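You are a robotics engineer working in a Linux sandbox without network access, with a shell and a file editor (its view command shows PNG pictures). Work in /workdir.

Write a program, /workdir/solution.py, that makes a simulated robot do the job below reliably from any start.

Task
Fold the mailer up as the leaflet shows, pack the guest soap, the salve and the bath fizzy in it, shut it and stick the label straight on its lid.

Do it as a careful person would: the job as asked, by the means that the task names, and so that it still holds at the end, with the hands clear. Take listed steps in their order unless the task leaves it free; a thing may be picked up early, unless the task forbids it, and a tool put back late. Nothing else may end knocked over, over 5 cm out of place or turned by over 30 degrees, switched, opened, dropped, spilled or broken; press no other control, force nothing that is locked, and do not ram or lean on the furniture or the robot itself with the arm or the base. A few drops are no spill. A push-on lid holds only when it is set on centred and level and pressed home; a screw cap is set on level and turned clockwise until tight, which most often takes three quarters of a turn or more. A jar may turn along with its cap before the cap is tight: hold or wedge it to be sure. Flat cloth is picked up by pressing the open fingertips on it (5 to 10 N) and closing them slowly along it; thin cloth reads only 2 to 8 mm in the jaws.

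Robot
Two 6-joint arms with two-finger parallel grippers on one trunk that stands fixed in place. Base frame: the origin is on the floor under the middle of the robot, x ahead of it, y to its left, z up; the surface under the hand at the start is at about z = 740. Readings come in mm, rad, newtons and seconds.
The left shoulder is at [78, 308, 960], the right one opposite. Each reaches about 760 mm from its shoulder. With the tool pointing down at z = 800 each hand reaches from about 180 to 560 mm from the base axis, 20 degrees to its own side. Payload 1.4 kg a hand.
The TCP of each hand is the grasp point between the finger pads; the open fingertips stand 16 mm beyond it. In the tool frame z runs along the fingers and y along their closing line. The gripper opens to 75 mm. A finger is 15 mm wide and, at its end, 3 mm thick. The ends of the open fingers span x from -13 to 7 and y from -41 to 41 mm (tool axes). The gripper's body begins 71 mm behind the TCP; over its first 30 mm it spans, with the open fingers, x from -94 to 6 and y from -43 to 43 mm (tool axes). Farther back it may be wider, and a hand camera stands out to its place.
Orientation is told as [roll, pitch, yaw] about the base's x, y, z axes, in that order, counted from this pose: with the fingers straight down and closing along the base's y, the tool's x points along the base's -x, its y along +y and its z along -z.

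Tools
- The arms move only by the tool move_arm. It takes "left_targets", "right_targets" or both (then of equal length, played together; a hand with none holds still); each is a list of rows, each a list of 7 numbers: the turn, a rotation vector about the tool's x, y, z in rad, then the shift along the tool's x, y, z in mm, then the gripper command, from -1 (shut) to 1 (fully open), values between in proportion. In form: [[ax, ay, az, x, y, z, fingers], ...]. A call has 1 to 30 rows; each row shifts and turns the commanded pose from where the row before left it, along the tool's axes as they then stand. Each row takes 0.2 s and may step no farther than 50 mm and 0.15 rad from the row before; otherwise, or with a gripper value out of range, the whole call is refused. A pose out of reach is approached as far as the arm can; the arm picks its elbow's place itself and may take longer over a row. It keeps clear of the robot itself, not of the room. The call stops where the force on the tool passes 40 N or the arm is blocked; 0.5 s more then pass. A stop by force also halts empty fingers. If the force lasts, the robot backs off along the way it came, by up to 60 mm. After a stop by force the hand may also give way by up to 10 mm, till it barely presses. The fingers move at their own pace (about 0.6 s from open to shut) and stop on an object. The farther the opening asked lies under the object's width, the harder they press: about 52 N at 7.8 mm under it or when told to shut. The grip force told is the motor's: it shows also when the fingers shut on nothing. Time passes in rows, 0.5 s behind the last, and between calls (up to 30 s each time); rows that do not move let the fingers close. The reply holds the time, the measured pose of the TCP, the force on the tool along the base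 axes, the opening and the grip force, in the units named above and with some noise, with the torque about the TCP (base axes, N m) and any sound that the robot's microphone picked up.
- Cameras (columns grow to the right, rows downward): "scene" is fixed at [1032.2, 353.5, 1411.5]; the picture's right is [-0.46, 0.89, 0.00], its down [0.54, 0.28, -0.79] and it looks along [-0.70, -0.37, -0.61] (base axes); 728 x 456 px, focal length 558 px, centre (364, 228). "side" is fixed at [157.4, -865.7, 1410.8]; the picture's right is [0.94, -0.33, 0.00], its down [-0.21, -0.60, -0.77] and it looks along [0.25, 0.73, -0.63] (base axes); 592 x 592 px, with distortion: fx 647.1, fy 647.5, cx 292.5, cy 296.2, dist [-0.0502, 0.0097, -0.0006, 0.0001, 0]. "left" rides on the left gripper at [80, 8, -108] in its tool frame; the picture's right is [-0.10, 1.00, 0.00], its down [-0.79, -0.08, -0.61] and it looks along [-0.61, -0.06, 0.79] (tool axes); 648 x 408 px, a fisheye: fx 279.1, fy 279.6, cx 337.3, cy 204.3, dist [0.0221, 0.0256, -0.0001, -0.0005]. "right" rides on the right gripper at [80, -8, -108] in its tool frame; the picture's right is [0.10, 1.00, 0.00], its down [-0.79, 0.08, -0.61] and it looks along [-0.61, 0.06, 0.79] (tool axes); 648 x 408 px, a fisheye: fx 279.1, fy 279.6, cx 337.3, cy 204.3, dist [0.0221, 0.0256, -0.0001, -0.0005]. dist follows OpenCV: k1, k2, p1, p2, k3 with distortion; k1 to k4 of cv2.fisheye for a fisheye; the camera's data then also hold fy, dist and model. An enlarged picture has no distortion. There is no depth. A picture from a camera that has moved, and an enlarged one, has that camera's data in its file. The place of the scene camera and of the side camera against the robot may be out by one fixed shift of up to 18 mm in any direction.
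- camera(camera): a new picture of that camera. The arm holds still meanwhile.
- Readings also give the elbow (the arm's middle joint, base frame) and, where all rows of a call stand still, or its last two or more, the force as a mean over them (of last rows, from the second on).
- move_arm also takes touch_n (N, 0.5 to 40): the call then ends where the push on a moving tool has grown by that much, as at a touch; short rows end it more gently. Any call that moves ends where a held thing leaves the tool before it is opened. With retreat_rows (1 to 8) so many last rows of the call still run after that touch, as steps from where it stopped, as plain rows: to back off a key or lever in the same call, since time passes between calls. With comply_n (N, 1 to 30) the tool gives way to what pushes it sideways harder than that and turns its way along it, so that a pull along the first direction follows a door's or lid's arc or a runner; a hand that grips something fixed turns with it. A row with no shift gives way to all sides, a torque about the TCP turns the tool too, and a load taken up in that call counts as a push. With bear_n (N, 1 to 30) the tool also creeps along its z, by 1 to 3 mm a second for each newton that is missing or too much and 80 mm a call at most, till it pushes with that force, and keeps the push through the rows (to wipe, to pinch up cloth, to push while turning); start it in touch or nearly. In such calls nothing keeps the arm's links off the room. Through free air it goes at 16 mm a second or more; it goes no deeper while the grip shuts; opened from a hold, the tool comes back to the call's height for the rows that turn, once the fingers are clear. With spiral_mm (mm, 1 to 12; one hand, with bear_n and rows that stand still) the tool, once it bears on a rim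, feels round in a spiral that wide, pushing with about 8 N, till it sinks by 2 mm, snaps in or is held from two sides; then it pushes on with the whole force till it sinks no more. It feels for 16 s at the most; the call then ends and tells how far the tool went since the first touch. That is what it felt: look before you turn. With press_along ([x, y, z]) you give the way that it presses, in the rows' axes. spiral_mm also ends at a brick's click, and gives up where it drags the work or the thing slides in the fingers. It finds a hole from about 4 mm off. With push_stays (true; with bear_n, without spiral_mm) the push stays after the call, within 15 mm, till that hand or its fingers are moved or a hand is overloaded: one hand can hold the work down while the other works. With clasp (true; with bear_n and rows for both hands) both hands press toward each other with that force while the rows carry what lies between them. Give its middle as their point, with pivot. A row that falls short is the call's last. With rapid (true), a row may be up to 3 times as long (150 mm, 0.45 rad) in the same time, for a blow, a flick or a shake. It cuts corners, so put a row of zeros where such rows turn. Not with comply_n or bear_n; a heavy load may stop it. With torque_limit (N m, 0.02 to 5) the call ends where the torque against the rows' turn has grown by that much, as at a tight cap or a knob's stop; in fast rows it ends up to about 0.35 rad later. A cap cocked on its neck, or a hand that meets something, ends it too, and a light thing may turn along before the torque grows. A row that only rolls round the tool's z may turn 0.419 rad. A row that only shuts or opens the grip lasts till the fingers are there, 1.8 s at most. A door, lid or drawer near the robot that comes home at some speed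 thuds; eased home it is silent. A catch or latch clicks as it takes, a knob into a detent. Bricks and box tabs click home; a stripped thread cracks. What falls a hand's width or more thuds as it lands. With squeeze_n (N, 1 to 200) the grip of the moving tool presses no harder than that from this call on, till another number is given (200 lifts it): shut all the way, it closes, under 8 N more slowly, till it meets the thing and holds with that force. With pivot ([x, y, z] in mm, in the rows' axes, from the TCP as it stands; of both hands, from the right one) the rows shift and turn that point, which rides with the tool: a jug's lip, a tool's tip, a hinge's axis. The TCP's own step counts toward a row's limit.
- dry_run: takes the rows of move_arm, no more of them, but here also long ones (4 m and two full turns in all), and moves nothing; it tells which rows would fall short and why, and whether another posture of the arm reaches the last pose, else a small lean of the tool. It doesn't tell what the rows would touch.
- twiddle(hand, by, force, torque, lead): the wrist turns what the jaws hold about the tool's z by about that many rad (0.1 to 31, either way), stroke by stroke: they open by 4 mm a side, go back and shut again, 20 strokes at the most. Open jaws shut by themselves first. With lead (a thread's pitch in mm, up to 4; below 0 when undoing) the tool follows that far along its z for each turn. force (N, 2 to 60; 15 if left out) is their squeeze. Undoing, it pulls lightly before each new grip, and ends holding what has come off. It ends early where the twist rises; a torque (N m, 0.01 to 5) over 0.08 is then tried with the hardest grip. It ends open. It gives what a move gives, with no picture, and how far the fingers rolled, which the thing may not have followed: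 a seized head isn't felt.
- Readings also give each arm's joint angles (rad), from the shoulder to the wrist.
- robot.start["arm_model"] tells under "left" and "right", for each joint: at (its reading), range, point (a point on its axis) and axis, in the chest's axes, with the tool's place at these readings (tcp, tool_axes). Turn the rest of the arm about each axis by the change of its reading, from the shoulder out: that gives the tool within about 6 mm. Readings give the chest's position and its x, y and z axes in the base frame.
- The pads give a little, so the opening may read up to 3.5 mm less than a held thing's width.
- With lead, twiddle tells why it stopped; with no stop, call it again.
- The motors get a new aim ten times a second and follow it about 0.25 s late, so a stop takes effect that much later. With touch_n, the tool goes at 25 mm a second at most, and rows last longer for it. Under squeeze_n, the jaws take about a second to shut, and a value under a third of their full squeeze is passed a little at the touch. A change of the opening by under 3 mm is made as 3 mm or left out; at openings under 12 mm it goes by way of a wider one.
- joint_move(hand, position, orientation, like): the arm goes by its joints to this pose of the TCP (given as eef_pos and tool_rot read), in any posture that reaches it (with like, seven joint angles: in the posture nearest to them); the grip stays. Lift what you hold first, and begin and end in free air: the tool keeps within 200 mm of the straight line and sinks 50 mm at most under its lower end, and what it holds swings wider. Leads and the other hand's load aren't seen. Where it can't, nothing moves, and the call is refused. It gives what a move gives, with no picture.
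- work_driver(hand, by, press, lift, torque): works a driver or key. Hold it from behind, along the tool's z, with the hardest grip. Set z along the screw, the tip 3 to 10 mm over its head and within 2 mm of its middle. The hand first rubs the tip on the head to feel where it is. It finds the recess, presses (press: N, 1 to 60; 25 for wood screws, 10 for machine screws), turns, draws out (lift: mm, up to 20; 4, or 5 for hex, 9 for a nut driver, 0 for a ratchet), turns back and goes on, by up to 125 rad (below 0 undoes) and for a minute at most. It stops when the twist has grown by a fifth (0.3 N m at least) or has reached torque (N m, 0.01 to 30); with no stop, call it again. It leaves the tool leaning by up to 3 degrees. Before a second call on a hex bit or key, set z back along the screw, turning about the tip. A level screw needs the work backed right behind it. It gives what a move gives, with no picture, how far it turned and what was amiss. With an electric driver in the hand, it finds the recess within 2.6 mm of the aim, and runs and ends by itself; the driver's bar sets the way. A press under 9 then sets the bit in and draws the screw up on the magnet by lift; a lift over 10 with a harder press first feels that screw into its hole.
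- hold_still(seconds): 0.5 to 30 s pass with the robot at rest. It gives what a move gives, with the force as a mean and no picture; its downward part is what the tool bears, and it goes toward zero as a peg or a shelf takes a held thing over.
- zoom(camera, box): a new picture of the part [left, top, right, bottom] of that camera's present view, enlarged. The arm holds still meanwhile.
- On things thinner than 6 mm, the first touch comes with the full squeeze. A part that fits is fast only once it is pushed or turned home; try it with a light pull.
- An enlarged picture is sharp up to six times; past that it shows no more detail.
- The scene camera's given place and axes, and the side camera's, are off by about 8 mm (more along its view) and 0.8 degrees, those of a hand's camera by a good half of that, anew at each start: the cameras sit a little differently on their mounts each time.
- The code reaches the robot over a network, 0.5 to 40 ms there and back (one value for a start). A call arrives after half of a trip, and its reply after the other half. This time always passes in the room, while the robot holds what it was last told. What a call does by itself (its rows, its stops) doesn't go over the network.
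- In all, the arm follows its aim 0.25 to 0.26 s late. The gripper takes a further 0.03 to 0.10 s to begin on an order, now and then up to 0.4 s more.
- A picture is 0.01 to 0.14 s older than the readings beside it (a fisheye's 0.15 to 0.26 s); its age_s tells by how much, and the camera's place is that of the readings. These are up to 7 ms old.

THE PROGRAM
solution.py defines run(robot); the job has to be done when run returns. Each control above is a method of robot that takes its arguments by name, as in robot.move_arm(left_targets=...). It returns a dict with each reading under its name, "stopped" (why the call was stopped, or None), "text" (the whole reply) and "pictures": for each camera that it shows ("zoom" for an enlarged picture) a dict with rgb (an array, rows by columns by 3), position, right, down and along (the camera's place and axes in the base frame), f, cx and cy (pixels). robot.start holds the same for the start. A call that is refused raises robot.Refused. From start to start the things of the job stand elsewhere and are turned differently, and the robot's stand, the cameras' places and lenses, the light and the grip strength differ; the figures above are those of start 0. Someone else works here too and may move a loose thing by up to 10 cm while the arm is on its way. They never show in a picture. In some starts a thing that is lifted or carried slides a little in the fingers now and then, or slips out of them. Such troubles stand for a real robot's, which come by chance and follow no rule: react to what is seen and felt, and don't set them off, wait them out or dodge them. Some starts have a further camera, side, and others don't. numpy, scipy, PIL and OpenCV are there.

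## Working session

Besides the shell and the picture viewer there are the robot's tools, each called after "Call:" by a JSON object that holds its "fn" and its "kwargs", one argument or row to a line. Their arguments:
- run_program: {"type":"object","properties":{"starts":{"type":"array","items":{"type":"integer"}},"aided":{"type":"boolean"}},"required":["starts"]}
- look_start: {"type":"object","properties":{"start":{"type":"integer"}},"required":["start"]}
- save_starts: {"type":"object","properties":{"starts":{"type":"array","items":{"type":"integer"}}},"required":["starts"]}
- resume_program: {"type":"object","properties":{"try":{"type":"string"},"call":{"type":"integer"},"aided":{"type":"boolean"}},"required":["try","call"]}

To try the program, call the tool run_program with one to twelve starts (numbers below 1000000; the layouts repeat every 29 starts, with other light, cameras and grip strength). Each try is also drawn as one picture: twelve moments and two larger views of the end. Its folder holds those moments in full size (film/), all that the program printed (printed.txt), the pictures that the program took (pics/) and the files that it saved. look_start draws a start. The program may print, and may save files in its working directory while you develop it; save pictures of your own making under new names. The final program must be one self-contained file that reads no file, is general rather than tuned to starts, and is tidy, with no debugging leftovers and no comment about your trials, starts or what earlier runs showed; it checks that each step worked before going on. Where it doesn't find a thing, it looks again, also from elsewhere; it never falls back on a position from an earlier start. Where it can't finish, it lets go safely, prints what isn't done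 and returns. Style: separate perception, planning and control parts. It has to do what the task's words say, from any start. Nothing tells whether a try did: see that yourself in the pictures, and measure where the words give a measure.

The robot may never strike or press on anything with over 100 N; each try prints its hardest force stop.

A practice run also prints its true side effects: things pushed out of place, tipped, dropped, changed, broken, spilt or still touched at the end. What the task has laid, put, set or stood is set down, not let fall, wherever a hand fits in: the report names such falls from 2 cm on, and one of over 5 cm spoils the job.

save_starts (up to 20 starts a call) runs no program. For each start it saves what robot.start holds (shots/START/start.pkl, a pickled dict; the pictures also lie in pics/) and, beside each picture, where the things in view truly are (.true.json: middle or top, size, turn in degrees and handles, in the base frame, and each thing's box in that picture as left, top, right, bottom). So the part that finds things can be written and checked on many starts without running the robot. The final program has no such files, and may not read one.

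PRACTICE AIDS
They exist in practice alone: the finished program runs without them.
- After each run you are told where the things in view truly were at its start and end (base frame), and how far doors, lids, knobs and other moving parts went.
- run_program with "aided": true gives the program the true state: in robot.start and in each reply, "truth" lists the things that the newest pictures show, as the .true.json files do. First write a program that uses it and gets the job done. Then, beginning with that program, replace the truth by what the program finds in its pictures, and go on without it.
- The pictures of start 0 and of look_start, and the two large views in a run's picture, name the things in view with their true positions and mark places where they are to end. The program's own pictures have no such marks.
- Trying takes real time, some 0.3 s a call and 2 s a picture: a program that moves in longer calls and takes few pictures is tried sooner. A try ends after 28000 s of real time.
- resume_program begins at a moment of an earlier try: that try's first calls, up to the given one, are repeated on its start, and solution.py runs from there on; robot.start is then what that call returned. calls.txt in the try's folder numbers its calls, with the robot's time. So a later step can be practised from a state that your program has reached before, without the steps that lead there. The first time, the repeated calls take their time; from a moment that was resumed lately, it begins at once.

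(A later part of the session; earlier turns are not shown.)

```bash
cd /workdir && ./lg.sh 107 94 place_blank | head -40; cat src/48_places.py
```

```text
===== place_blank call 93
    plan_place flat 420,-45,-94 (-63) -> 351,-52,-93 (26) 1.4s
#100 place_blank L(-196,0,11) F(-2,0,2) g0.0 R(197,0,12) F(0,0,2) g0.0 
#101 place_blank L(-182,-57,2) F(-4,12,24) g0.0 R(211,-73,1) F(-1,6,13) g0.0 | off 12,-53,-1
#107 place_blank L(-181,-109,9) F(0,0,-2) g0.0 R(212,-91,8) F(-1,2,-3) g0.0 | off 5,-200,-22 z-3 tilt3
   !![108] heard: thud, thud
#108 place_blank L(-182,-110,85) F(0,1,-3) g0.0 R(212,-92,82) F(0,2,-3) g0.0 | off -31,-272,39 z-541 tilt108
FAILED place_blank the mailer doesn't look as it should
#128 at L(-182,-110,85) F(0,1,-3) g0.0 R(212,-92,82) F(-1,2,-3) g0.0 | off -31,-272,40 z-542 tilt108
def make_stages():
    """For each stage of the work: the mailer's shape, how much table it needs before its middle, and key waypoints."""
    def ends(*strokes):
        return [step for stroke in strokes for step in stroke[:2] + stroke[:1:-2]]

    walls = {"front": 87, "back": 87} | {f"{hand} {wall} ear": 90 for hand in HANDS for wall in ("front", "back")}
    sides = [walls | {f"{hand} {part}": 90 for hand in hands for part in ("outer", "top", "inner")}
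             for hands in (["right"], HANDS)]
    wing = scoop_wing() + ends(raise_wing(), leave_wing(), roll_wing(), pressing_side(0))
    flap = ends(*fold_ear("lid", 89, 160), clamp_tuck(), square_flap(91))
    return {
        "flat": ({}, 46, {"left": pin_down((30, 172), -45, (24, -24)),
                          "right": ends(brace_flap(), scoop_flap(), swing_lid((0, 55, 6), (82, 36, 6)))}),
        "walls": ({"back": 32}, 75, {"left": catch_front_wall() + [anchor_front_wall(104)],
                                     "right": [holding_flap(47, 33, 8), holding_flap(22, 60, 8)]
                                     + ends(swing_lid((56, 32, 50), (108, -7, 50)), leave_flap((84, 0, 50)))}),
        "ears": ({"front": 87, "back": 50}, 75,
                 {"left": ends(*fold_ear("front", 87, 115), *fold_ear("back", 87, 115), take_ears()),
                  "right": ends(*fold_ear("front", 87, 142), *fold_ear("back", 52, 142), stand_back_wall(52))}),
        "right side": (walls, 65, {"left": take_ears(), "right": wing}),
        "left side": (sides[0], 65, {"left": wing, "right": [holding_side()]}),
        "packing": (sides[1], 65, {"left": [setting_down(*spot).but((0, 0, up)) for up in (0, 80)
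                                            for spot in ((0, 33), (52, 10), (-52, 24))] + pressing_side(0),
                                   "right": [holding_side()]}),
        "lid": (sides[1], 75, {"left": flap,
                               "right": flap + [holding_tuck(0, 80, 35)] + ends(roll_tuck()) + lower_lid()[2:6]}),
    }


STAGES = make_stages()


def room_for(room, stage, box):
    """The room (mm) that the mailer and the arms have at each key moment of a stage."""
    angles, footing, strokes = STAGES[stage]
    return np.array([1.5 * room.clearance(apply(box, mailer_points(angles))).min(),
                     2 * (box[0, 3] - room.table_edge - footing) + 20,
                     *(room.margin(hand, box @ step.pose, step.opening)
                       for hand, stroke in strokes.items() for step in for_hand(hand, stroke))])


def plan_place(room, box, stage, *later):
    """The place near the present one that suits a stage of the work, and if it can, later ones."""
    def want(stage, place):
        return np.linalg.norm(np.maximum(26 - room_for(room, stage, on_table(*place)), 0), 4)

    def cost(place, later=later):
        return (want(stage, place) ** 2 + sum(min(want(name, place), 30) for name in later) + (place[2] + 90) ** 2 / 10
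                + np.linalg.norm(place - place_of(box)) / 6 + np.linalg.norm(place[:2] - (360, -40)) / 10)

    start = min((np.array([x, y, -90]) for x in range(260, 501, 40) for y in range(-200, 51, 25)),
                key=lambda place: cost(place, ()))
    simplex = np.vstack([start, start + np.diag([20, 20, 4])])
    return on_table(*minimize(cost, start, method="Nelder-Mead",
                              options={"initial_simplex": simplex, "xatol": 2, "fatol": 2, "maxfev": 90}).x)


def step_towards(room, box, goal):
    """Where one drag can take the flat blank on its way to a goal, without pushing anything."""
    def merit(change):
        gap = min(room.clearance(apply(on_table(*start + share * change), points)).min() for share in (0.5, 1))
        return 10 * min(gap, 12) - np.linalg.norm((change - way) * (1, 1, 3))

    start, points = place_of(box), mailer_points({})
    way = place_of(goal) - start
    way *= min(1, 75 / (np.hypot(*way[:2]) + 1.3 * abs(way[2])))
    return on_table(*start + climb(merit, way, (8, 8, 3), 1))
```

```bash
cd /workdir && cat > tmp/e.py <<'E'
from rep import *
cut('src/55_worker.py','    def drag(self','    def lift_off','''    def drag(self, strokes):
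        """Both hands slide the mailer over the table."""
        self.travel({hand: self.path(hand, stroke)[0][0] for hand, stroke in strokes.items()})
        self.go_both({hand: stroke[1:2] for hand, stroke in strokes.items()}, 100)
        with contextlib.suppress(Blocked):
            self.go_both({hand: stroke[2:-2] for hand, stroke in strokes.items()}, 30)
        self.lift_off()

''')
E
PYTHONPATH=. python tmp/e.py; sed -n '/def drag/,/def better_place/p' src/55_worker.py; sed -n '/^def plan_drag/,/^def /p' src/*.py; ./lg.sh 107 101 fold_right_ears; cat src/34_folded.py
```

```text
    def drag(self, strokes):
        """Both hands slide the mailer over the table."""
        self.travel({hand: self.path(hand, stroke)[0][0] for hand, stroke in strokes.items()})
        self.go_both({hand: stroke[1:2] for hand, stroke in strokes.items()}, 100)
        with contextlib.suppress(Blocked):
            self.go_both({hand: stroke[2:-2] for hand, stroke in strokes.items()}, 30)
        self.lift_off()

    def lift_off(self):
        """The hands stop pulling before they stop pressing, or they would flick the card away."""
        self.rig.wait()
        spots = {hand: self.here(hand) for hand in HANDS}
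        self.go_both({hand: [spot.but(force=newtons * DOWN) for newtons in (8, 8, 5, 2, 0)] + [spot.but((0, 0, 6))]
                      for hand, spot in spots.items()}, 20)
        self.go_both({hand: [spot.but((0, 0, 80))] for hand, spot in spots.items()}, 120)

    def better_place(self, *stages):
def plan_drag(room, box, goal):
    """For each hand, its stroke in a drag by both; the farther apart they press, the better the blank turns."""
    def options(hand, spot):
        for heading, *lean in itertools.product(range(-120, 1, 30), (-12, 0, 12, 25), (-25, -10, 8, 24)):
            stroke = drag(hand, inverse(box) @ goal, (*spot, CARD), heading, *lean)
            tips = [box @ step.pose for step in for_hand(hand, stroke[:2] + stroke[-2:])]
            space = min(25, *(min(room.margin(hand, tip, 0.0), tip[0, 3] - room.table_edge) for tip in tips))
            yield (space - np.hypot(*lean) / 10 + spot[0] / 12, stroke,
                   [room.in_the_way(hand, tip, 0.0) for tip in tips[1:3]])

    def best(hand):
        return [option for spot in ((195, 0), (140, 0), (120, 85), (72, 20), (72, 170))
                for option in sorted(options(hand, spot), key=lambda option: -option[0])[:8]]

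    left, right = max(itertools.product(*map(best, HANDS)),
                      key=lambda pair: pair[0][0] + pair[1][0] + min(20, *map(gap_between, pair[0][2], pair[1][2])))
    return {"left": left[1], "right": right[1]}


def bracing_flap(angle, thrust=THRUST, press=0.0):
===== fold_right_ears call 167
#174 take_front_wall L(-58,-72,36) F(-4,-5,7) g2.5 | front=66 | off 4,-1,0
#176 take_front_wall L(-57,-47,45) F(-2,-6,2) g2.5 | front=95 back=48 | off 8,2,0 z4 tilt4
    plan_place ears 373,-96,-100 (-4) -> 387,-102,-96 (24) 4.7s
#177 carry L(-57,-47,45) F(-3,-5,2) g2.5 | off 8,2,0 z4 tilt4
#178 carry L(-59,-51,44) F(-3,-5,3) g2.5 | off 7,-2,-1 z4 tilt3
#179 take_front_wall L(-58,-57,39) F(2,5,2) g2.5 | front=90 | off 7,-1,-1
#185   observe fold_ears right 386,-109,-97 moved 7,-1,-1 back=53(48)  
#186 fold_ears R(69,-33,30) F(2,-1,1) g0.0 | rfe=158 | off -1,4,1
#187 held L(-64,-55,39) F(2,3,2) g2.5 R(68,-33,30) F(1,-1,2) g0.0 | off -1,4,1
#188 fold_ears R(164,-30,131) F(-1,-2,-3) g0.0 | rfe=92 | off -1,4,1
#194   observe fold_ears right 390,-109,-96 moved 0,4,1 back=54(53)  
#195 fold_ears R(69,55,42) F(1,-2,4) g0.0 | rbe=132 back=45 
#196 held L(-64,-58,39) F(1,3,2) g2.5 R(69,55,42) F(0,-2,3) g0.0 
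#197 fold_ears R(169,36,139) F(-1,1,-3) g0.0 | rbe=77 
#203   observe press_ears right 390,-108,-96 moved -1,0,0 back=50(50)  
#204 press_ears R(71,35,74) F(1,-2,2) g24.5 
#205 press_ears R(72,-5,49) F(-1,-3,12) g23.8 | back=82 
#210   observe press_ears None 389,-107,-96 moved -1,0,0 back=90(82)  
#211 press_ears R(70,36,73) F(-1,-2,0) g24.5 | back=46 | off 2,0,0
#212 press_ears R(70,32,74) F(0,-2,3) g24.5 | off 2,0,0
#213 press_ears R(72,-5,49) F(0,0,14) g23.8 | back=80 | off 2,0,0
#218   observe press_ears None 389,-107,-96 moved 0,0,0 back=86(80)  
#219 leave_front_wall L(-87,-63,71) F(1,1,-3) g43.6 
===== fold_left_ears call 220
#226   observe fold_ears left 389,-107,-96 moved 0,0,0 back=86(80)  
#227 fold_ears L(-74,-28,31) F(-6,-6,2) g0.0 | lfe=139 
#228 held L(-74,-27,31) F(-5,-4,1) g0.0 R(72,-5,49) F(0,-1,14) g23.8 
#229 fold_ears L(-165,-33,132) F(1,-1,-3) g0.0 | lid=8 
#235   observe fold_ears left 389,-107,-96 moved 0,0,0 back=84(80)  
#236 fold_ears L(-73,29,37) F(-3,-3,3) g0.0 | lbe=126 lfe=81 | off 1,-2,1
#237 held L(-73,29,37) F(-2,-3,2) g0.0 R(72,-5,49) F(0,-1,13) g23.8 | off 1,-2,1
#238 fold_ears L(-171,18,130) F(1,0,-4) g0.0 | off 1,-2,1
#244   observe fold_left_ears left 388,-107,-95 moved 0,-2,1   
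#245 fold_left_ears L(-97,2,7) F(-1,-2,2) g2.2 | lfe=89 lbe=87 | off 0,2,0
#247 fold_left_ears R(99,-1,105) F(2,5,-2) g24.5 | lbe=73 | off 0,2,-1
===== fold_right_side call 248
#254   observe check_walls right 391,-108,-96 moved 1,3,-1 back=56(51)  
FAILED fold_right_side the front and back walls aren't held up
#254 at L(-98,-2,7) F(0,-3,1) g2.2 R(209,1,69) F(-1,-3,-1) g40.0 | back=51 | off 0,-1,1
class BlankEdges:
    """Points along the edges of the blank's panels, and which of them a camera can see."""

    ORIGIN = np.array([-240, -130])

    def __init__(self):
        self.map = np.full((420, 480), -1, np.int16)
        loops = [(0, slot[::int(np.sign(slot[0].prod()))][::-1]) for slot in SLOTS]
        for index, panel in enumerate(PANELS.values()):
            cv2.fillPoly(self.map, [np.round(panel.outline - self.ORIGIN).astype(np.int32)], index)
            loops.append((index, panel.outline))
        rims = [rim(loop, 0, 6) for _, loop in loops]
        steps = np.vstack([np.roll(points, -1, 0) - points for points in rims])
        self.panel = np.repeat([index for index, _ in loops], [len(points) for points in rims])
        self.points, self.along = np.vstack(rims) + steps / 2, unit(steps)

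    def seen_from(self, view, frames):
        """The panel, the place on the face that looks at the camera and the normal in the picture, for open edges."""
        eyes = np.array([apply(inverse(frame), view.pose[:3, 3]) for frame in frames])
        facing = unit(eyes[self.panel] - self.points - (0, 0, CARD / 2))[:, 2:]
        points = self.points + (facing > 0) * (0, 0, CARD)
        here, further, outside = (carried(frames[self.panel], points + shift)
                                  for shift in (0, self.along, 2.5 * np.cross(self.along, (0, 0, 1))))
        pixels = view.pixels(here)
        seen = view.shows(pixels) & (np.abs(facing[:, 0]) > 0.1)
        for index, (frame, eye) in enumerate(zip(frames, eyes)):
            rays = apply(inverse(frame), outside) - eye
            share = (CARD / 2 - eye[2]) / (rays[:, 2] + 1e-9)
            cells = np.clip(np.round((eye + share[:, None] * rays)[:, :2] - self.ORIGIN), 0, (479, 419)).astype(int)
            seen &= (self.map[cells[:, 1], cells[:, 0]] != index) | (share < 0) | ((share - 1) * np.linalg.norm(rays, axis=1) > 8)
        normals = unit(view.pixels(further) - pixels)[:, ::-1] * (-1, 1) * np.sign(facing)
        return self.panel[seen], points[seen], normals[seen]


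EDGES = BlankEdges()
CREASES = ["pitch", "roll", *list(PANELS)[1:]]
PANEL_RIMS = [rim(panel.outline, CARD / 2, 25) for panel in PANELS.values()]


def carried(frames, points):
    """Each point as its own frame carries it."""
    return np.einsum("nij,nj->ni", frames[:, :3, :3], points) + frames[:, :3, 3]


class MailerFit:
    """Fits the mailer's place and creases to pictures, starting from what is expected.

    The unknowns, among them how far each camera is out, are counted in units of their likely size.
    """

    def __init__(self, views, box, angles, loose):
        self.cameras, self.views, self.box = list(views), list(views.values()), box
        self.expected = np.array([angles.get(name, 0.0) for name in CREASES])
        self.spread = np.r_[20, 20, 8, [20 if name in loose else 0.4 for name in CREASES]]
        self.camera_spread = np.repeat([(1.5, 0.005) if name in HANDS else (0.6, 0) for name in views], 3, axis=1)
        self.x = np.zeros(self.spread.size + self.camera_spread.size)
        self.silhouette = Silhouette(self.views, ("teal", "wood"))

    def state(self, x):
        change = x[:self.spread.size] * self.spread
        return moved(self.box, *change[:3]), dict(zip(CREASES, self.expected + change[3:]))

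    def frames(self, x):
        box, angles = self.state(x)
        return box @ np.array(list(panel_frames(angles).values()))

    def body(self, x):
        return [*map(apply, self.frames(x), PANEL_RIMS)]

    def cover(self, wide):
        """Roughly: the mailer is laid over as much teal and as little wood as can be."""
        def merit(x):
            return self.silhouette.score(self.body(x @ free)) - (300 if wide else 1500) * np.abs(x).sum()

        free = np.eye(self.x.size)[np.flatnonzero(self.spread > 3)]
        starts = itertools.product((0, -3, 3) if wide else (0,), repeat=3)
        self.x = max((climb(merit, np.pad(start, (0, len(free) - 3)), np.full(len(free), 0.8), 3) for start in starts),
                     key=merit) @ free

    def fits(self):
        return self.silhouette.share(self.body(self.x)) > 0.88

    def slips(self, x):
        return x[self.spread.size:].reshape(-1, 6) * self.camera_spread

    def hand_error(self, hand, tip):
        """How far a hand's fingertips lie from where they were thought to be."""
        index = self.cameras.index(hand)
        slip = self.slips(self.x)[index]
        return slip[:3] + np.cross(slip[3:], (tip - self.views[index].pose)[:3, 3])

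    def project(self, x, edges):
        frames = self.frames(x)
        for view, slip, (panels, points, *_) in zip(self.views, self.slips(x), edges):
            rays = (carried(frames[panels], points) - view.pose[:3, 3] - slip[:3]) @ rotation(slip[3:])
            yield view.pixels(view.pose[:3, 3] + rays), np.linalg.norm(rays, axis=1) / view.focal[0]

    def sharpen(self):
        """Exactly: its edges are drawn to the nearest borders of teal that face the same way."""
        borders = [np.concatenate([teal_borders(view, 3), teal_borders(view, 7), np.full((2, 1, 2), 1e4)], 1)
                   for view in self.views]
        trees = [cKDTree(np.c_[points, 12 * normals]) for points, normals in borders]
        for tolerance in (5, 4, 3, 2, 2, 1.5, 1, 1):
            edges = [EDGES.seen_from(view, self.frames(self.x)) for view in self.views]
            targets, weights = [], []
            for (pixels, scale), (*_, normals), border, tree in zip(self.project(self.x, edges), edges, borders, trees):
                nearest, facing = border[:, tree.query(np.c_[pixels, 12 * normals])[1]]
                targets.append(nearest)
                weights.append(((facing * normals).sum(1) > 0.85)
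                               / (1 + (np.linalg.norm(nearest - pixels, axis=1) * scale / (2 * tolerance)) ** 4))

            def misfit(x):
                return np.concatenate([((pixels - target) * edge[2]).sum(1) * scale * weight / tolerance ** 0.5
                                       for (pixels, scale), target, edge, weight in zip(self.project(x, edges), targets, edges, weights)] + [x])

            now = misfit(self.x)
            slopes = np.array([misfit(self.x + step) - now for step in 0.01 * np.eye(self.x.size)]).T / 0.01
            self.x = self.x - np.linalg.lstsq(slopes, now, rcond=None)[0]
```

```bash
cd /workdir && for d in runs/09[35]_start* runs/10[067]_start*; do echo -n "${d:5} $(ls $d/pics | grep -c side | sed 's/^0$/-/;s/^[1-9].*/S/') "; grep -a "observe press_ears None\|observe fold_ears left\|observe check_walls right" $d/log.txt | grep -ao "back=[0-9]*([0-9]*)" | sed 's/back=//' | tr '\n' ' '; grep -a "fold_left_ears L" $d/log.txt | grep -ao " g[0-9.]*"|tr '\n' ' '; echo; done | sed 's/_start/_/' | paste - - | column -t -s$'\t'
cat > tmp/s6.py <<'E'
from vw import *
O=observations('runs/107_start101'); ims=[]
for n in (205,):
    V=decode(O[n]); v0=list(V.values())[0]; B,A=true_state(V)
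    fit=MailerFit(V,v0.box,v0.angles,('back',)); fit.cover(False); print(fit.state(fit.x)[1]['back']); fit.sharpen(); b,a=fit.state(fit.x); print(a['back'],A, v0.angles)
    for c,v in V.items(): ims.append(wire(v,B,v0.angles|A,(255,255,0),wire(v,b,a)))
montage(ims,2,640)
E
./py tmp/s6.py
```

```text
90.5
89.60855296056529 {'right front ear': 93.2, 'left front ear': 0.1, 'right back ear': 77.6, 'right outer': 0.2, 'front': 88.6, 'right flap': 2.2, 'left outer': 0.4, 'right top': 0.2, 'back': 81.9, 'left top': -0.1, 'pitch': 0} {'back': 86.5, 'right flap': 6, 'pitch': 0, 'roll': 0, 'front': 88, 'right front ear': 83.12, 'right back ear': 83.12}bash: column: command not found
```

View /workdir/tmp/m.png

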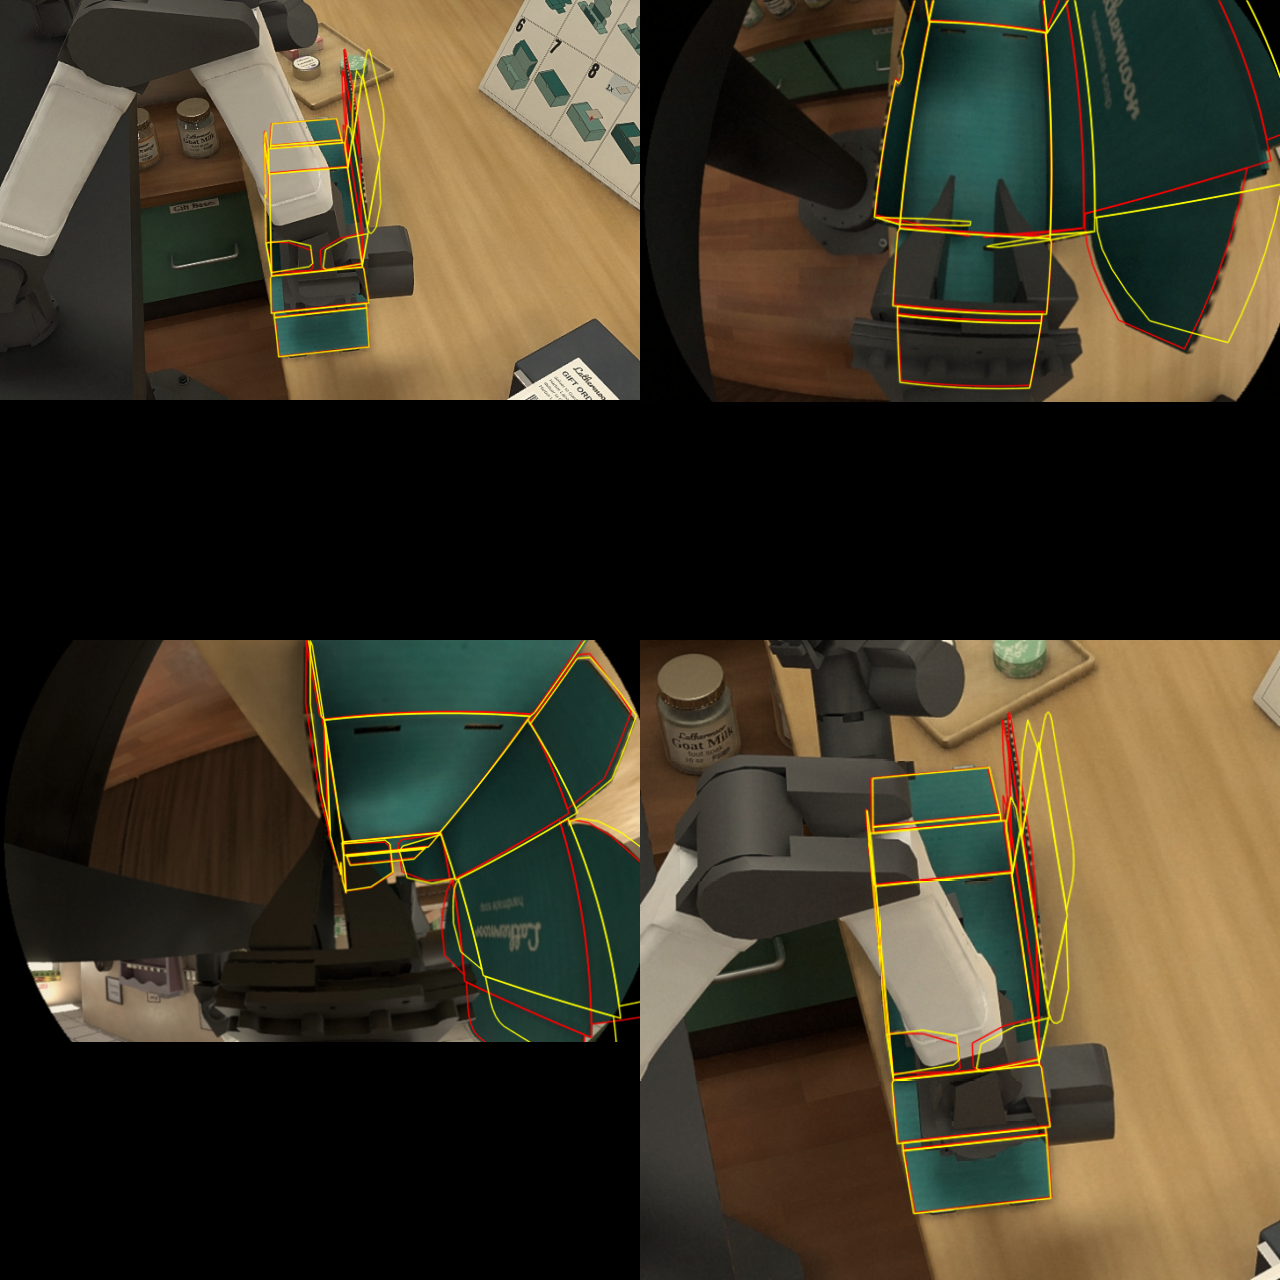

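```bash
cd /workdir && cat > tmp/s7.py <<'E'
from vw import *
import os,re
out=[]
for d in sorted(glob.glob('runs/095_start*')+glob.glob('runs/10[067]_start*')):
    if not os.path.exists(d+'/ck_fold_right_side.pkl'): continue
    O=observations(d); lids=[(n,t['now']) for n,xs in O.items() for x in xs for t in x['truth'] if t['name']=='mailer lid']
    ns=[n for n in O if O[n][0]['tag']=='press_ears']
    lid=min(lids,key=lambda l:abs(l[0]-ns[1]-10))
    sel=[n for n in O if O[n][0]['tag'] in('raise_walls','take_front_wall','fold_ears','press_ears','fold_left_ears')]
    out.append((d[5:],lid[1],lid[0]-ns[1],[O[n] for n in sel]))
pickle.dump(out,open('tmp/ears.pkl','wb'))
print([(o[0][-3:],o[1]) for o in out])
E
./py tmp/s7.py
cat > tmp/s8.py <<'E'
from vw import *
D=pickle.load(open('tmp/ears.pkl','rb')); R={}
for name,lid,dn,obs in D[int(sys.argv[1])::2]:
    for xs in obs:
        if xs[0]['tag']!='press_ears': continue
        V=decode(xs); v0=list(V.values())[0]; B,A=true_state(V); row=[]
        for loose in (('back',),('back','lid')):
            fit=MailerFit(V,v0.box,v0.angles,loose); fit.cover(False); fit.sharpen(); b,a=fit.state(fit.x); row+=[a['back']-A['back'],a['lid']-lid]
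        R.setdefault(xs[0]['obs'][1],[]).append(row)
        if max(abs(row[0]),abs(row[2]))>2: print(name,xs[0]['obs'][:2],A['back'],lid,np.round(row,1))
for k,r in R.items(): print(k,len(r),np.mean(r,0),np.std(r,0))
E
./py tmp/s8.py 0 > tmp/a.txt & sleep 3; python tmp/s8.py 1 2>&1 | tail -30 || true; wait; cat tmp/a.txt; cat py
```

```text
[('t30', 0.1), ('t35', 0.0), ('t36', 0.2), ('t37', 0.4), ('t39', 0.2), ('t42', 0.2), ('t47', 0.2), ('t48', 0.2), ('t58', 0.2), ('t60', 0.3), ('t61', 0.1), ('t62', 0.3), ('t63', 0.3), ('t64', 0.4), ('t65', 0.3), ('t67', 0.2), ('t68', 0.3), ('t69', 0.3), ('t70', 0.2), ('t71', 0.0), ('t72', 0.3), ('t73', 0.1), ('t74', 0.2), ('100', 0.2), ('t65', 0.1), ('t75', 0.1), ('t76', 0.2), ('t77', 0.1), ('t87', 0.3), ('t88', 0.1), ('t89', -0.0), ('t90', 0.0), ('t91', 0.2), ('t93', 0.2), ('t95', 0.1), ('101', 10.8), ('102', 0.2), ('103', 0.2), ('104', 0.3), ('105', 0.2), ('106', 0.2), ('t92', 0.1), ('t96', 0.3), ('t97', 0.3), ('t98', 0.3), ('t99', 0.2)]
095_start35 (218, None) 86.4 0.0 [ 0.4 -0.3 -5.6  9.2]
095_start42 (226, None) 85.5 0.2 [-1.4  0.8 -2.3  2.4]
095_start42 (234, None) 90.7 0.2 [-1.4  0.8 -2.5  2.7]
095_start42 (242, None) 89.2 0.2 [-1.5  0.8 -2.5  2.4]
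095_start48 (216, None) 86.7 0.2 [-0.  -0.2 -3.8  4.9]
106_start88 (221, None) 83.6 0.1 [ 0.   0.  -9.5 14.2]
107_start101 (198, 'right') 50.0 10.8 [ 0.5 -7.7 -5.9  0.7]
107_start101 (205, None) 81.9 10.8 [  7.7 -10.2  -1.2   1.8]
107_start101 (213, None) 80.4 10.8 [  6.  -10.    1.   -0.6]
107_start99 (208, None) 86.0 0.2 [  0.3  -0.  -10.8  16.1]
right 23 [-0.2 -0.2 -0.9  0.6] [0.7 1.6 1.3 0.6]
None 38 [ 0.1 -0.3 -1.5  2.1] [1.7 2.3 2.4 3.6]
095_start39 (203, None) 86.5 0.2 [ 0.5 -0.2 -3.2  8.8]
100_start68 (203, None) 84.3 0.3 [-0.6  0.4 -8.  10.8]
100_start72 (205, None) 84.4 0.3 [-0.3  0.3 -3.2  4.7]
100_start72 (213, None) 89.6 0.3 [ 0.1 -0.4 -8.8 13.5]
100_start72 (221, None) 88.1 0.3 [-0.3  0.  -7.4 10.1]
100_start74 (282, None) 86.2 0.2 [-0.2  0.2 -3.1  5. ]
106_start89 (230, 'right') 52.0 -0.0 [-1.5  0.3 -2.   0.9]
107_start104 (232, None) 86.9 0.3 [ 0.   0.2 -2.1  4.1]
107_start106 (218, None) 85.6 0.2 [ 0.  -0.4 -7.9 10.8]
right 23 [-0.3  0.1 -0.7  0.7] [0.6 0.2 0.7 0.5]
None 34 [ 0.   0.  -1.5  2.5] [0.3 0.2 2.6 3.7]
#!/bin/bash
cd /workdir; cat src/*.py > lib.py; PYTHONPATH=$PYTHONPATH:/workdir:/workdir/tmp OMP_NUM_THREADS=1 python "$@"
```

```bash
cd /workdir && ./lg.sh 107 101 raise_walls fold_right_ears; for d in runs/10[067]_start*; do grep -a "fold_left_ears L" $d/log.txt | grep -ao " g[0-9.]*"|tr '\n' ' '; done; echo; grep -ah "plan_second_heave" runs/10[067]_start*/log.txt | sed 's/ [0-9.]*s$//' | sort | uniq -c; sed -n '/^def holding_flap/,/^def catch_front/p' src/45_folds.py
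```

```text
===== raise_walls call 117
    plan_place walls 364,-99,-98 (-23) -> 389,-102,-97 (27) 2.5s
    plan_heave ['0,50,8', '94,24,8', '54,25,8', '29,45,8']
#126 take_flap R(112,167,0) F(10,-6,9) g40.7 
#127 take_flap R(103,168,31) F(7,-9,2) g40.3 | rf=37 
#128 held L(-30,162,-4) F(-5,-4,23) g0.0 R(103,168,32) F(5,-1,1) g40.3 
#129 take_flap R(101,174,17) F(1,5,0) g2.2 | rf=50 
#134 heave R(106,42,122) F(1,2,5) g2.2 | rf=25 back=86 lid=9 | off 1,1,-1
#135 held L(-11,-27,0) F(-1,-5,18) g0.0 R(106,42,123) F(1,2,5) g2.2 | off 1,1,-1
#136 heave R(107,122,104) F(1,-4,2) g2.2 | back=51 lid=4 | off 1,1,-1
#139 carry R(105,120,104) F(0,0,3) g2.2 | off -1,-2,-1
#140 carry R(105,117,103) F(-2,-6,1) g2.2 | off -3,-6,-2
    plan_heave ['54,50,8', '94,24,8', '54,25,8', '29,45,8']
#142 catch_wall R(101,153,83) F(0,-8,1) g2.2 | rf=42 lid=0 back=41 | off -3,-1,-2 z18 tilt12
#147   observe catch_wall left 386,-97,-99 moved -4,-3,-2 pitch=12(12) roll=-2 back=41(41)  trim -1,0,-3
#148 catch_wall L(-67,-79,22) F(-4,-3,2) g43.6 | off 1,2,0 z17 tilt12
#149 catch_wall L(-73,-76,37) F(5,4,-2) g2.5 R(104,122,102) F(1,2,1) g2.2 | rf=23 front=55 lid=8 back=50 | off -4,-8,-2 z8 tilt6
    plan_second_heave ((56, 24, 38), (116, -7, 38), (80, -13, 38))
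#151 set_walls R(103,116,108) F(0,-1,3) g2.2 | front=57 lo=2 | off -10,-10,0 z7 tilt5
#153 set_walls R(102,12,118) F(7,1,11) g2.2 | rf=-6 lid=26 | off -13,-11,-1 z5 tilt5
#154 held L(-78,-80,34) F(1,2,-1) g2.5 R(102,11,118) F(6,-1,10) g2.2 | off -13,-11,-1 z5 tilt5
#155 set_walls R(102,84,121) F(-2,-5,1) g2.2 | rf=-13 lid=14 | off -12,-10,0 z6 tilt5
#156 held L(-77,-80,34) F(1,1,0) g2.5 R(102,84,121) F(-1,-5,2) g2.2 | off -12,-10,0 z6 tilt5
#157 set_walls R(142,81,145) F(-2,-5,0) g50.0 | rf=2 | off -8,-11,-1 z7 tilt5
#158 set_walls L(-68,-46,41) F(-3,-6,2) g2.5 | front=97 | off 0,3,1 z10 tilt6
#159 held L(-68,-46,41) F(-4,-7,1) g2.5 R(142,82,146) F(-1,-3,-1) g50.0 | off 0,3,1 z10 tilt6
#160 set_walls L(-70,-82,32) F(5,4,-2) g2.5 | front=60 lid=11 | off -1,-15,-2 z7 tilt3
#161 leave_front_wall L(-74,-98,73) F(4,3,-2) g43.6 | front=55 | off 0,-13,-2
#166   observe raise_walls left 373,-96,-100 moved 1,-13,-1 front=55(55) back=56(49)  trim 2,1,3
===== fold_right_ears call 167
 g2.2  g2.2  g2.1  g2.4  g2.2  g2.3  g2.3  g2.1  g2.3  g2.1  g2.2  g2.2  g2.1  g2.2  g2.3  g2.3  g2.2  g2.3  g2.2  g2.2  g2.4  g2.2  g2.2  g2.2  g2.2  g2.3  g2.2  g2.4  g2.2  g2.0  g2.4  g2.2  g2.3  g2.3 
      1     plan_second_heave ((56, 24, 26), (116, -7, 26), (76, -13, 26))
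      1     plan_second_heave ((56, 24, 26), (116, -7, 26), (80, -13, 26))
      3     plan_second_heave ((56, 24, 30), (116, -7, 30), (76, -13, 30))
      1     plan_second_heave ((56, 24, 30), (116, -7, 30), (80, -13, 30))
      2     plan_second_heave ((56, 24, 34), (116, -7, 34), (76, -13, 34))
      4     plan_second_heave ((56, 24, 34), (116, -7, 34), (80, -13, 34))
      9     plan_second_heave ((56, 24, 38), (116, -7, 38), (80, -13, 38))
      2     plan_second_heave ((56, 24, 42), (116, -7, 42), (80, -13, 42))
      2     plan_second_heave ((56, 24, 42), (116, -7, 42), (84, -13, 42))
      2     plan_second_heave ((56, 24, 46), (116, -7, 46), (76, -13, 46))
      5     plan_second_heave ((56, 24, 46), (116, -7, 46), (80, -13, 46))
      2     plan_second_heave ((56, 24, 50), (116, -7, 50), (76, -13, 50))
      2     plan_second_heave ((56, 32, 50), (116, -7, 50), (80, -13, 50))
def holding_flap(wall, flap, slant, opening=0.0, newtons=0.0):
    """Fingers round a lid flap; at no slant they come from the side, at 90 degrees from the tuck."""
    spot = np.array([107, 175, CARD / 2])
    frames = panel_frames({"back": wall, "right flap": flap})
    flat = Waypoint(spot, -90, (90, 0), opening, newtons * frames["back"][:3, 2])
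    return flat.but(pose=frames["right flap"] @ turn_about(spot, (0, 0, 1), slant) @ flat.pose)


def swing_lid(start, end, opening=0.0, effort=1 / 36):
    """The hand on the flap goes from one (wall, flap, slant) to another."""
    return [holding_flap(*hold, opening, effort * hold[0]) for hold in np.linspace(start, end, 8)]


def best_hold(room, hand, box, holds):
    """The first of these holds on the flap that leaves the arm enough room, or else most; and that room."""
    return max(((min(16, room.margin(hand, box @ for_hand(hand, [holding_flap(*hold)])[0].pose)), hold)
                for hold in holds), key=lambda option: option[0])


def plan_heave(room, hand, box, goal, start=0, slants=range(-2, 31, 2)):
    """The holds with which a hand takes the lid, bends it up, lets it rest and, at `goal`, leans it back."""
    def option(wall, slant):
        rest = sprung_back(wall)
        spaces, holds = zip(*(best_hold(room, hand, frame, [(angle, flap, slant) for flap in flaps])
                              for frame, angle, flaps in ((box, start, (50, 57, 65)), (box, wall, (24, 32, 40)),
                                                          (goal, rest, (25, 33)), (goal, rest - 25, (45, 52, 60)),
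                                                          (box, wall / 2, (42,)))))
        return min(spaces) + wall / 3 - abs(slant) / 100, holds[:4]

    return max(itertools.starmap(option, itertools.product(range(78, 95, 4), slants)))[1]


def plan_second_heave(room, hand, box):
    """The holds with which a hand takes the half-raised lid, bends it over, and flattens the flap again."""
    for least, wall, last, slant, flap in itertools.product((10, 0), range(116, 90, -4), range(76, 89, 4),
                                                            range(22, 51, 4), (24, 32, 40)):
        start, bent, slack = (56, flap, slant), (wall, -7, slant), (last, -13, slant)
        stroke = for_hand(hand, leave_flap(slack) + swing_lid(bent, slack) + swing_lid(start, bent))
        if all(room.margin(hand, box @ step.pose) > least for step in stroke):
            return start, bent, slack
    raise Failure("the back wall can't be bent over here")


def regrip_flap(hold):
    """The hand turns wide open, or its lower finger would bear the lid and drag it along."""
    return [holding_flap(*hold, opening).but((-opening / 3, 0, 0)) for opening in (51, 51, 34, 17, 0, 0)]


def retake_flap(hold, flap):
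    """The hand comes steeply to a flap that stands at this angle, and so keeps off what is beside the mailer."""
    pinch = holding_flap(*hold)
    around = pinch.but((holding_flap(hold[0], flap, hold[2]).pose - pinch.pose)[:3, 3], opening=52)
    return [around.but(back=50), around, pinch]


def leave_flap(hold):
    return [holding_flap(hold[0], 0, hold[2], 50).but(back=back) for back in (0, 45)]


def catch_front_wall():
```

```bash
cd /workdir && for d in runs/09[135]_start* runs/10[067]_start*; do n=$(grep -ac "    floor" $d/log.txt); l=$(grep -ac "fit loose" $d/log.txt); t=$(grep -ac "thud" $d/log.txt); [ $n -gt 3 -o $l -gt 2 -o $t -gt 0 ] && echo $d floors $n labels $l thuds $t; done; sed -n '/^def with_lid/,$p' src/45_folds.py; sed -n '/^def fold_ear/,/^def /p' src/45_folds.py; grep -n "def with_lid\|def clamp_tuck\|def holding_tuck" src/*.py
```

```text
runs/091_start19 floors 4 labels 0 thuds 0
runs/091_start40 floors 4 labels 0 thuds 0
runs/093_start29 floors 4 labels 2 thuds 0
runs/093_start31 floors 5 labels 0 thuds 0
runs/093_start36 floors 0 labels 0 thuds 1
runs/100_start65 floors 1 labels 0 thuds 1
runs/100_start69 floors 5 labels 2 thuds 0
runs/106_start95 floors 4 labels 2 thuds 0
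runs/107_start94 floors 0 labels 0 thuds 1
def with_lid(angle, stroke):
    """A stroke that is laid out for the upright lid, for one that is lowered by this angle."""
    return placed(turn_about((0, 56.5, 59.3), RIGHTWARD, angle), stroke)


def square_flap(angle):
    """Fingers pinch a folded flap from the front, below the tuck's way, and so set it to this angle."""
    around = holding_flap(89, angle, 15, 30).but((0, -8, -22))
    return [around.but(back=55), around, around.but(opening=0.0)]


def roll_tuck():
    """The front finger pushes the half-bent tuck round, till tuck and lid stand between the fingers like a roof."""
    steps = [straddling_tuck(*step) for step in ((0, 44, 50, -28), (2, 70, 60, -24), (3, 100, 60, -18),
                                                 (3, 125, 55, -10), (3, 150, 35, -7))]
    return [steps[0].but((0, 8, 12), back=15), *steps]


def pressing_lid(lid, radius, opening=0.0, lean=0.0, newtons=0.0):
    """The rear finger is on the lid, `radius` from its hinge."""
    spot = apply(panel_frames({"back": 89, "lid": lid})["lid"], (30, 114.3 + radius, 0))
    return Waypoint(spot, 0, (12, lean), opening, newtons * DOWN, finger=-FORWARD)


def lower_lid():
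    """The lid is swung down by that roof, and the tuck let go only once it is inside the front wall."""
    swing = [with_lid(angle, roll_tuck())[-1].but(force=3 * DOWN) for angle in (12, 28, 42)]
    return swing + [pressing_lid(*step) for step in (
        (62, 72, 32, -48, 3), (78, 72, 32, -46, 5), (79, 74, 33, -30, 5), (79, 76, 38, -14, 5), (80, 78, 52, 0, 5),
        (91, 80, 64, 0, 6), (91, 80, 64, 0, 22))]


def press_lid(angle):
    """Shut fingertips press the lid home near its front edge."""
    touch = pressing_lid(angle, 92)
    return [touch.but((0, 0, 45)), touch.but((0, 0, 5)), pressing_lid(91, 95, newtons=4), pressing_lid(91, 95, newtons=22)]


def fold_ear(name, wall, degrees):
    """The stroke that pushes a wall's ear or the lid's flap round, and the one that leaves it."""
    push = functools.partial({"front": pushing_front_ear, "back": pushing_back_ear, "lid": pushing_flap}[name], wall)
    approach = [(25, -15, 60)] if name == "front" else [(45, 0, 60), (25, 0, 5)]
    slack = sprung_back(degrees) - 25
    clear = push(slack).but((0, 0, 25), back=30)
    return ([*map(push(-25).but, approach), *map(push, np.linspace(-25, degrees, 9))],
            [*map(push, np.linspace(degrees, slack, 4)), clear, clear.but((30, 0, 50))])


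def bridging_ears(wall, newtons=0.0, more=0.0):
src/45_folds.py:328:def holding_tuck(lid, tuck, slant, radius=12.0, opening=0.0):
src/45_folds.py:336:def clamp_tuck():
src/45_folds.py:347:def with_lid(angle, stroke):
```

```bash
cd /workdir && ./lg.sh 100 69 pack fold_flaps; ./lg.sh 106 95 pack fold_flaps;  ./lg.sh 093 31 pack fold_flaps | grep -v set_down; sed -n 318,346p src/45_folds.py; cat src/46_goods.py
```

```text
===== pack call 323
    fit guest soap 0.5,3.5,-3.0,0.0
    floor 3.3
    fit guest soap 2.5,0.0,-0.5,0.0
#343   observe set_down left 371,-48,-93 moved -2,0,0   
#345 set_down L(-1,4,11) F(0,-1,2) g47.8 | back=89 | off 0,1,-1
#347 set_down L(0,5,95) F(0,1,-4) g57.8 | off 0,1,-1
    fit salve -1.0,0.0,0.0,0.0
    floor 2.1
    fit salve 1.0,0.0,0.0,0.0
   !![359] stopped in row 8 (left hand): the held thing left the tool; 
    find_goods {'bath fizzy': '431,271,0', 'salve': '478,272,0'}
    find_goods {'bath fizzy': '430,270,0', 'salve': '477,270,0'}
    fit salve -0.5,1.0,0.0,0.0
    floor 0.9
    fit salve 2.0,1.0,0.0,0.0
    find_goods {'bath fizzy': '421,271,0', 'salve': '479,269,0'}
   !![390] stopped in row 1 (left hand): the held thing left the tool; 
    find_goods {'bath fizzy': '421,272,0', 'salve': '481,270,0'}
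    fit salve None
    find_goods {'bath fizzy': '421,270,0', 'salve': '541,223,0'}
    find_goods {'bath fizzy': '420,270,0', 'salve': '540,222,0'}
    fit salve -0.5,1.5,0.0,0.0
    floor 1.1
    fit salve 0.0,-0.5,0.0,0.0
#429 set_down L(-56,6,16) F(-2,-2,2) g46.6 
#431 set_down L(-56,7,97) F(-1,1,-3) g57.6 
    fit bath fizzy -2.0,4.0,0.0,0.0
    floor 4.0
    fit bath fizzy 2.5,-2.0,0.0,0.0
#452 set_down L(53,5,14) F(1,1,1) g46.8 | off 0,1,-1
#454 set_down L(54,6,96) F(0,0,-4) g57.8 | off 0,1,-1
===== fold_flaps call 456
===== pack call 357
    fit guest soap 3.0,0.0,-1.0,0.0
    floor 2.2
    fit guest soap 1.0,0.5,0.0,0.0
#378 set_down L(-2,3,12) F(-1,-1,2) g47.8 | back=89 | off -1,1,-1
#380 set_down L(0,4,95) F(0,0,-2) g57.8 | off -1,1,-1
    fit salve 0.5,0.0,0.0,0.0
    floor 2.8
    fit salve -0.5,-0.5,0.0,0.0
   !![392] stopped in row 8 (left hand): the held thing left the tool; 
    find_goods {'bath fizzy': '435,378,0', 'salve': '370,322,0'}
    find_goods {'bath fizzy': '435,378,0', 'salve': '368,324,0'}
    fit salve 1.5,-3.5,0.0,0.0
    floor 1.3
    fit salve 0.0,0.5,0.0,0.0
#424 set_down L(-55,6,16) F(-1,-2,3) g47.2 | off -1,1,-1
#426 set_down L(-56,6,98) F(0,0,-4) g58.2 | off -1,1,-1
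    fit bath fizzy -1.0,2.0,0.0,0.0
    floor 3.3
    fit bath fizzy 3.0,-2.0,0.0,0.0
#450 set_down L(53,5,18) F(0,-1,1) g47.4 | off -1,1,-1
#452 set_down L(53,5,98) F(0,-1,-4) g58.2 | off -1,1,-1
===== fold_flaps call 454
===== pack call 346
    plan_place packing 362,-174,-89 (-26) -> 358,-143,-90 (26) 1.9s
#353 hold_side R(96,-24,22) F(0,-1,3) g8.6 | back=89 | off 1,-1,1
#355 carry R(96,-25,26) F(0,-1,-6) g8.6 | off 1,-2,1 z4 tilt0
#356 carry R(96,-25,23) F(1,-3,2) g8.6 | off 1,-2,1
#357 let_go R(97,-26,100) F(0,0,-4) g29.7 | ri=98 | off 1,-2,1
#363   observe move_box None 356,-145,-89 moved 2,-2,1   
    fit guest soap 2.0,-2.0,-0.0,0.0
    floor 1.7
    fit guest soap 0.0,0.0,-0.0,0.0
    fit salve 4.0,0.0,0.0,0.0
    floor 2.2
    fit salve -0.5,0.0,0.0,0.0
   !![398] stopped in row 8 (left hand): the held thing left the tool; 
    find_goods {'bath fizzy': '464,178,0', 'salve': '391,145,0'}
    find_goods {'bath fizzy': '464,180,0', 'salve': '390,148,0'}
    fit salve 1.0,-4.0,0.0,0.0
    floor -0.7
    fit salve 0.5,0.0,0.0,0.0
   !![420] stopped in row 8 (left hand): the held thing left the tool; 
    find_goods {'bath fizzy': '464,179,0', 'salve': '408,130,0'}
    find_goods {'bath fizzy': '463,180,0', 'salve': '406,132,0'}
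    fit salve 1.0,-4.5,0.0,0.0
    floor -0.4
    fit salve 0.5,0.0,0.0,0.0
    fit bath fizzy 1.0,-2.0,0.0,0.0
    floor 2.1
    fit bath fizzy -0.5,0.0,0.0,0.0
===== fold_flaps call 478
    around = holding_side().but(opening=30)
    return [around.but((0, 0, 70)), around, holding_side()]


def pressing_side(newtons):
    """Shut fingertips come down on top of a double wall."""
    touch = Waypoint((93, -18, 62), -70, (1, -19))
    return [touch.but((0, 0, 35)), touch.but((0, 0, 5)), touch.but(force=newtons * DOWN)]


def holding_tuck(lid, tuck, slant, radius=12.0, opening=0.0):
    """Fingers that pinch the tuck, their tips `radius` from its crease: below zero they clamp the lid, too."""
    spot = np.array([32, 223 + radius, CARD / 2])
    flat = Waypoint(spot, 0, (0, 90), opening)
    frame = panel_frames({"back": 89, "lid": lid, "tuck": tuck})["tuck"]
    return flat.but(pose=frame @ turn_about(spot, DOWN, slant) @ flat.pose)


def clamp_tuck():
    around = holding_tuck(0, 0, 22, -12, 40)
    return [around.but(back=75), around, around.but(opening=0.0), around.but(opening=0.0, force=5 * DOWN)]


def straddling_tuck(lid, tuck, opening, lean):
    """The front finger is on the tuck, the other one behind the lid."""
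    frame = panel_frames({"back": 89, "lid": lid, "tuck": tuck})["tuck"]
    return Waypoint(apply(frame, (36, 265, 0)), 0, (15, lean), opening, finger=FORWARD)


BERTHS = ((0, (33, 33)), (54, (0, 20)), (-53, (16, 28)))   # x in the box, and the pitches that fit there
FINGER_OUTLINE = np.array([(0, -6, 6, 2.5), (29, -34, 6, 7.5), (57, -61, 6, 19), (70, -94, 6, 24)])
FINGER_EDGES = np.array([(x, y, -up) for a, b in zip(FINGER_OUTLINE, FINGER_OUTLINE[1:])
                         for up, rear, front, thickness in np.linspace(a, b, 5) for x in (rear, front) for y in (0, thickness)])


def finger_edges(tip, opening):
    """Points along the edges of both fingers."""
    return apply(tip, np.vstack([(FINGER_EDGES + (0, opening / 2, 0)) * (1, side, 1) for side in (-1, 1)]))


def distance_from_good(points, name, frame):
    local = apply(inverse(frame), points)
    if name != "guest soap":
        local = np.c_[np.hypot(*local[:, :2].T), np.zeros(len(local)), local[:, 2]]
    return box_distance(local, 0, GOODS[name]).min()


def holding_good(foot, heading, pitch):
    """The fingertip pose for a good that stands at `foot`; the hand leans to its camera's side."""
    return grip(np.add(foot, (0, 0, 15)), heading, pitch * np.array([cosd(heading), sind(heading)])) @ pose((2, 0, 7))


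def plan_pick(room, hand, name, goods, pitches, obstacles):
    """The fingertip pose of the best hold on a good, and the nearest pitch within `pitches`."""
    def option(heading, pitch):
        tip, allowed = goods[name] @ holding_good((0, 0, 0), heading, pitch), np.clip(pitch, *pitches)
        space = min(12, room.margin(hand, tip) / 2, room.margin(hand, pose((0, 0, 70)) @ tip) / 2)
        if space > 0:
            space = min(space, room.space(hand, tip, obstacles, 70), room.from_rim(apply(tip, [(0, 40, 0), (0, -40, 0)])),
                        *(distance_from_good(finger_edges(tip, 70), *good) for good in goods.items() if good[0] != name))
        return min(space, 4 * space - 12) - abs(pitch - allowed) / 4 - abs(pitch) / 100, tip, allowed

    return max((option(heading, pitch) for heading in range(0, 360, 180 if name == "guest soap" else 15)
                for pitch in range(-10, 51, 5)), key=lambda choice: choice[0])[1:]


def reachable_pitches(room, hand, box, x, pitches):
    """That part of a berth's range of pitches which leaves the arm most room."""
    choices = np.linspace(*pitches, 7)
    space = np.array([min(20, *(room.margin(hand, box @ step.pose) for step in
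                                for_hand(hand, [setting_down(x, pitch).but((0, 0, up)) for up in (0, 80)])))
                      for pitch in choices])
    return choices[space > space.max() - 2][[0, -1]]


def setting_down(x, pitch):
    """The soap goes in the middle and a tin at either side, tipped so that the wrist clears the lid."""
    if x == 0:
        return Waypoint((0, 0, 0), 0).but(pose=holding_good((0, 4, CARD), -90, pitch))
    foot = np.array([x, 8, CARD + 4])
    return Waypoint((0, 0, 0), 0).but(pose=turn_about(foot, RIGHTWARD, 10) @ holding_good(foot, 0, pitch))
```

```bash
cd /workdir && cat > tmp/e.py <<'E'
from rep import *
rep('src/60_job.py','''stand_back_wall(52)[0], "back")''','''stand_back_wall(52)[0], "back", "lid")''',
'''        self.do(OTHER[hand], clamp_tuck())
        require(self.holds(OTHER[hand]), "the tuck was missed")
''','''        self.observe(None, "lid")
        self.do(OTHER[hand], with_lid(self.angles["lid"], clamp_tuck()) + clamp_tuck()[-1:])
        require(self.holds(OTHER[hand]), "the tuck was missed")
        self.angles["lid"] = 0
''')
E
PYTHONPATH=. python tmp/e.py; cat > exp/e62.py <<'E'
_move=Rig.move
def move(rig,paths,speed=150.0,**o):
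    job=JOB[0]
    if sys._getframe(1).f_code.co_name=='pick' and speed==80:
        peek(job,'grip',cams=['left']); say('   gap',rig.gap('left'),rig.readings['left_grip_force'],[(t['name'],t['centre'],t['tilt']) for t in rig.robot.truth if t['name'] in GOODS],fmt(apply(inverse(job.gauge),rig.tip('left')[:3,3]),1),fmt(rig.tip('left')[:3,2],2))
    r=_move(rig,paths,speed,**o)
    if sys._getframe(1).f_code.co_name=='pick' and speed==80:
        peek(job,'lift',cams=['left']); say('   gap',rig.gap('left'),rig.readings['left_grip_force'],[(t['name'],t['centre'],t['tilt']) for t in rig.robot.truth if t['name'] in GOODS])
    return r
Rig.move=move
def run(robot): steps(begin(robot),'fold_flaps')
E
python build.py exp/e62.py runs/106_start95/ck_pack.pkl
```

```text
resume at call 357
```

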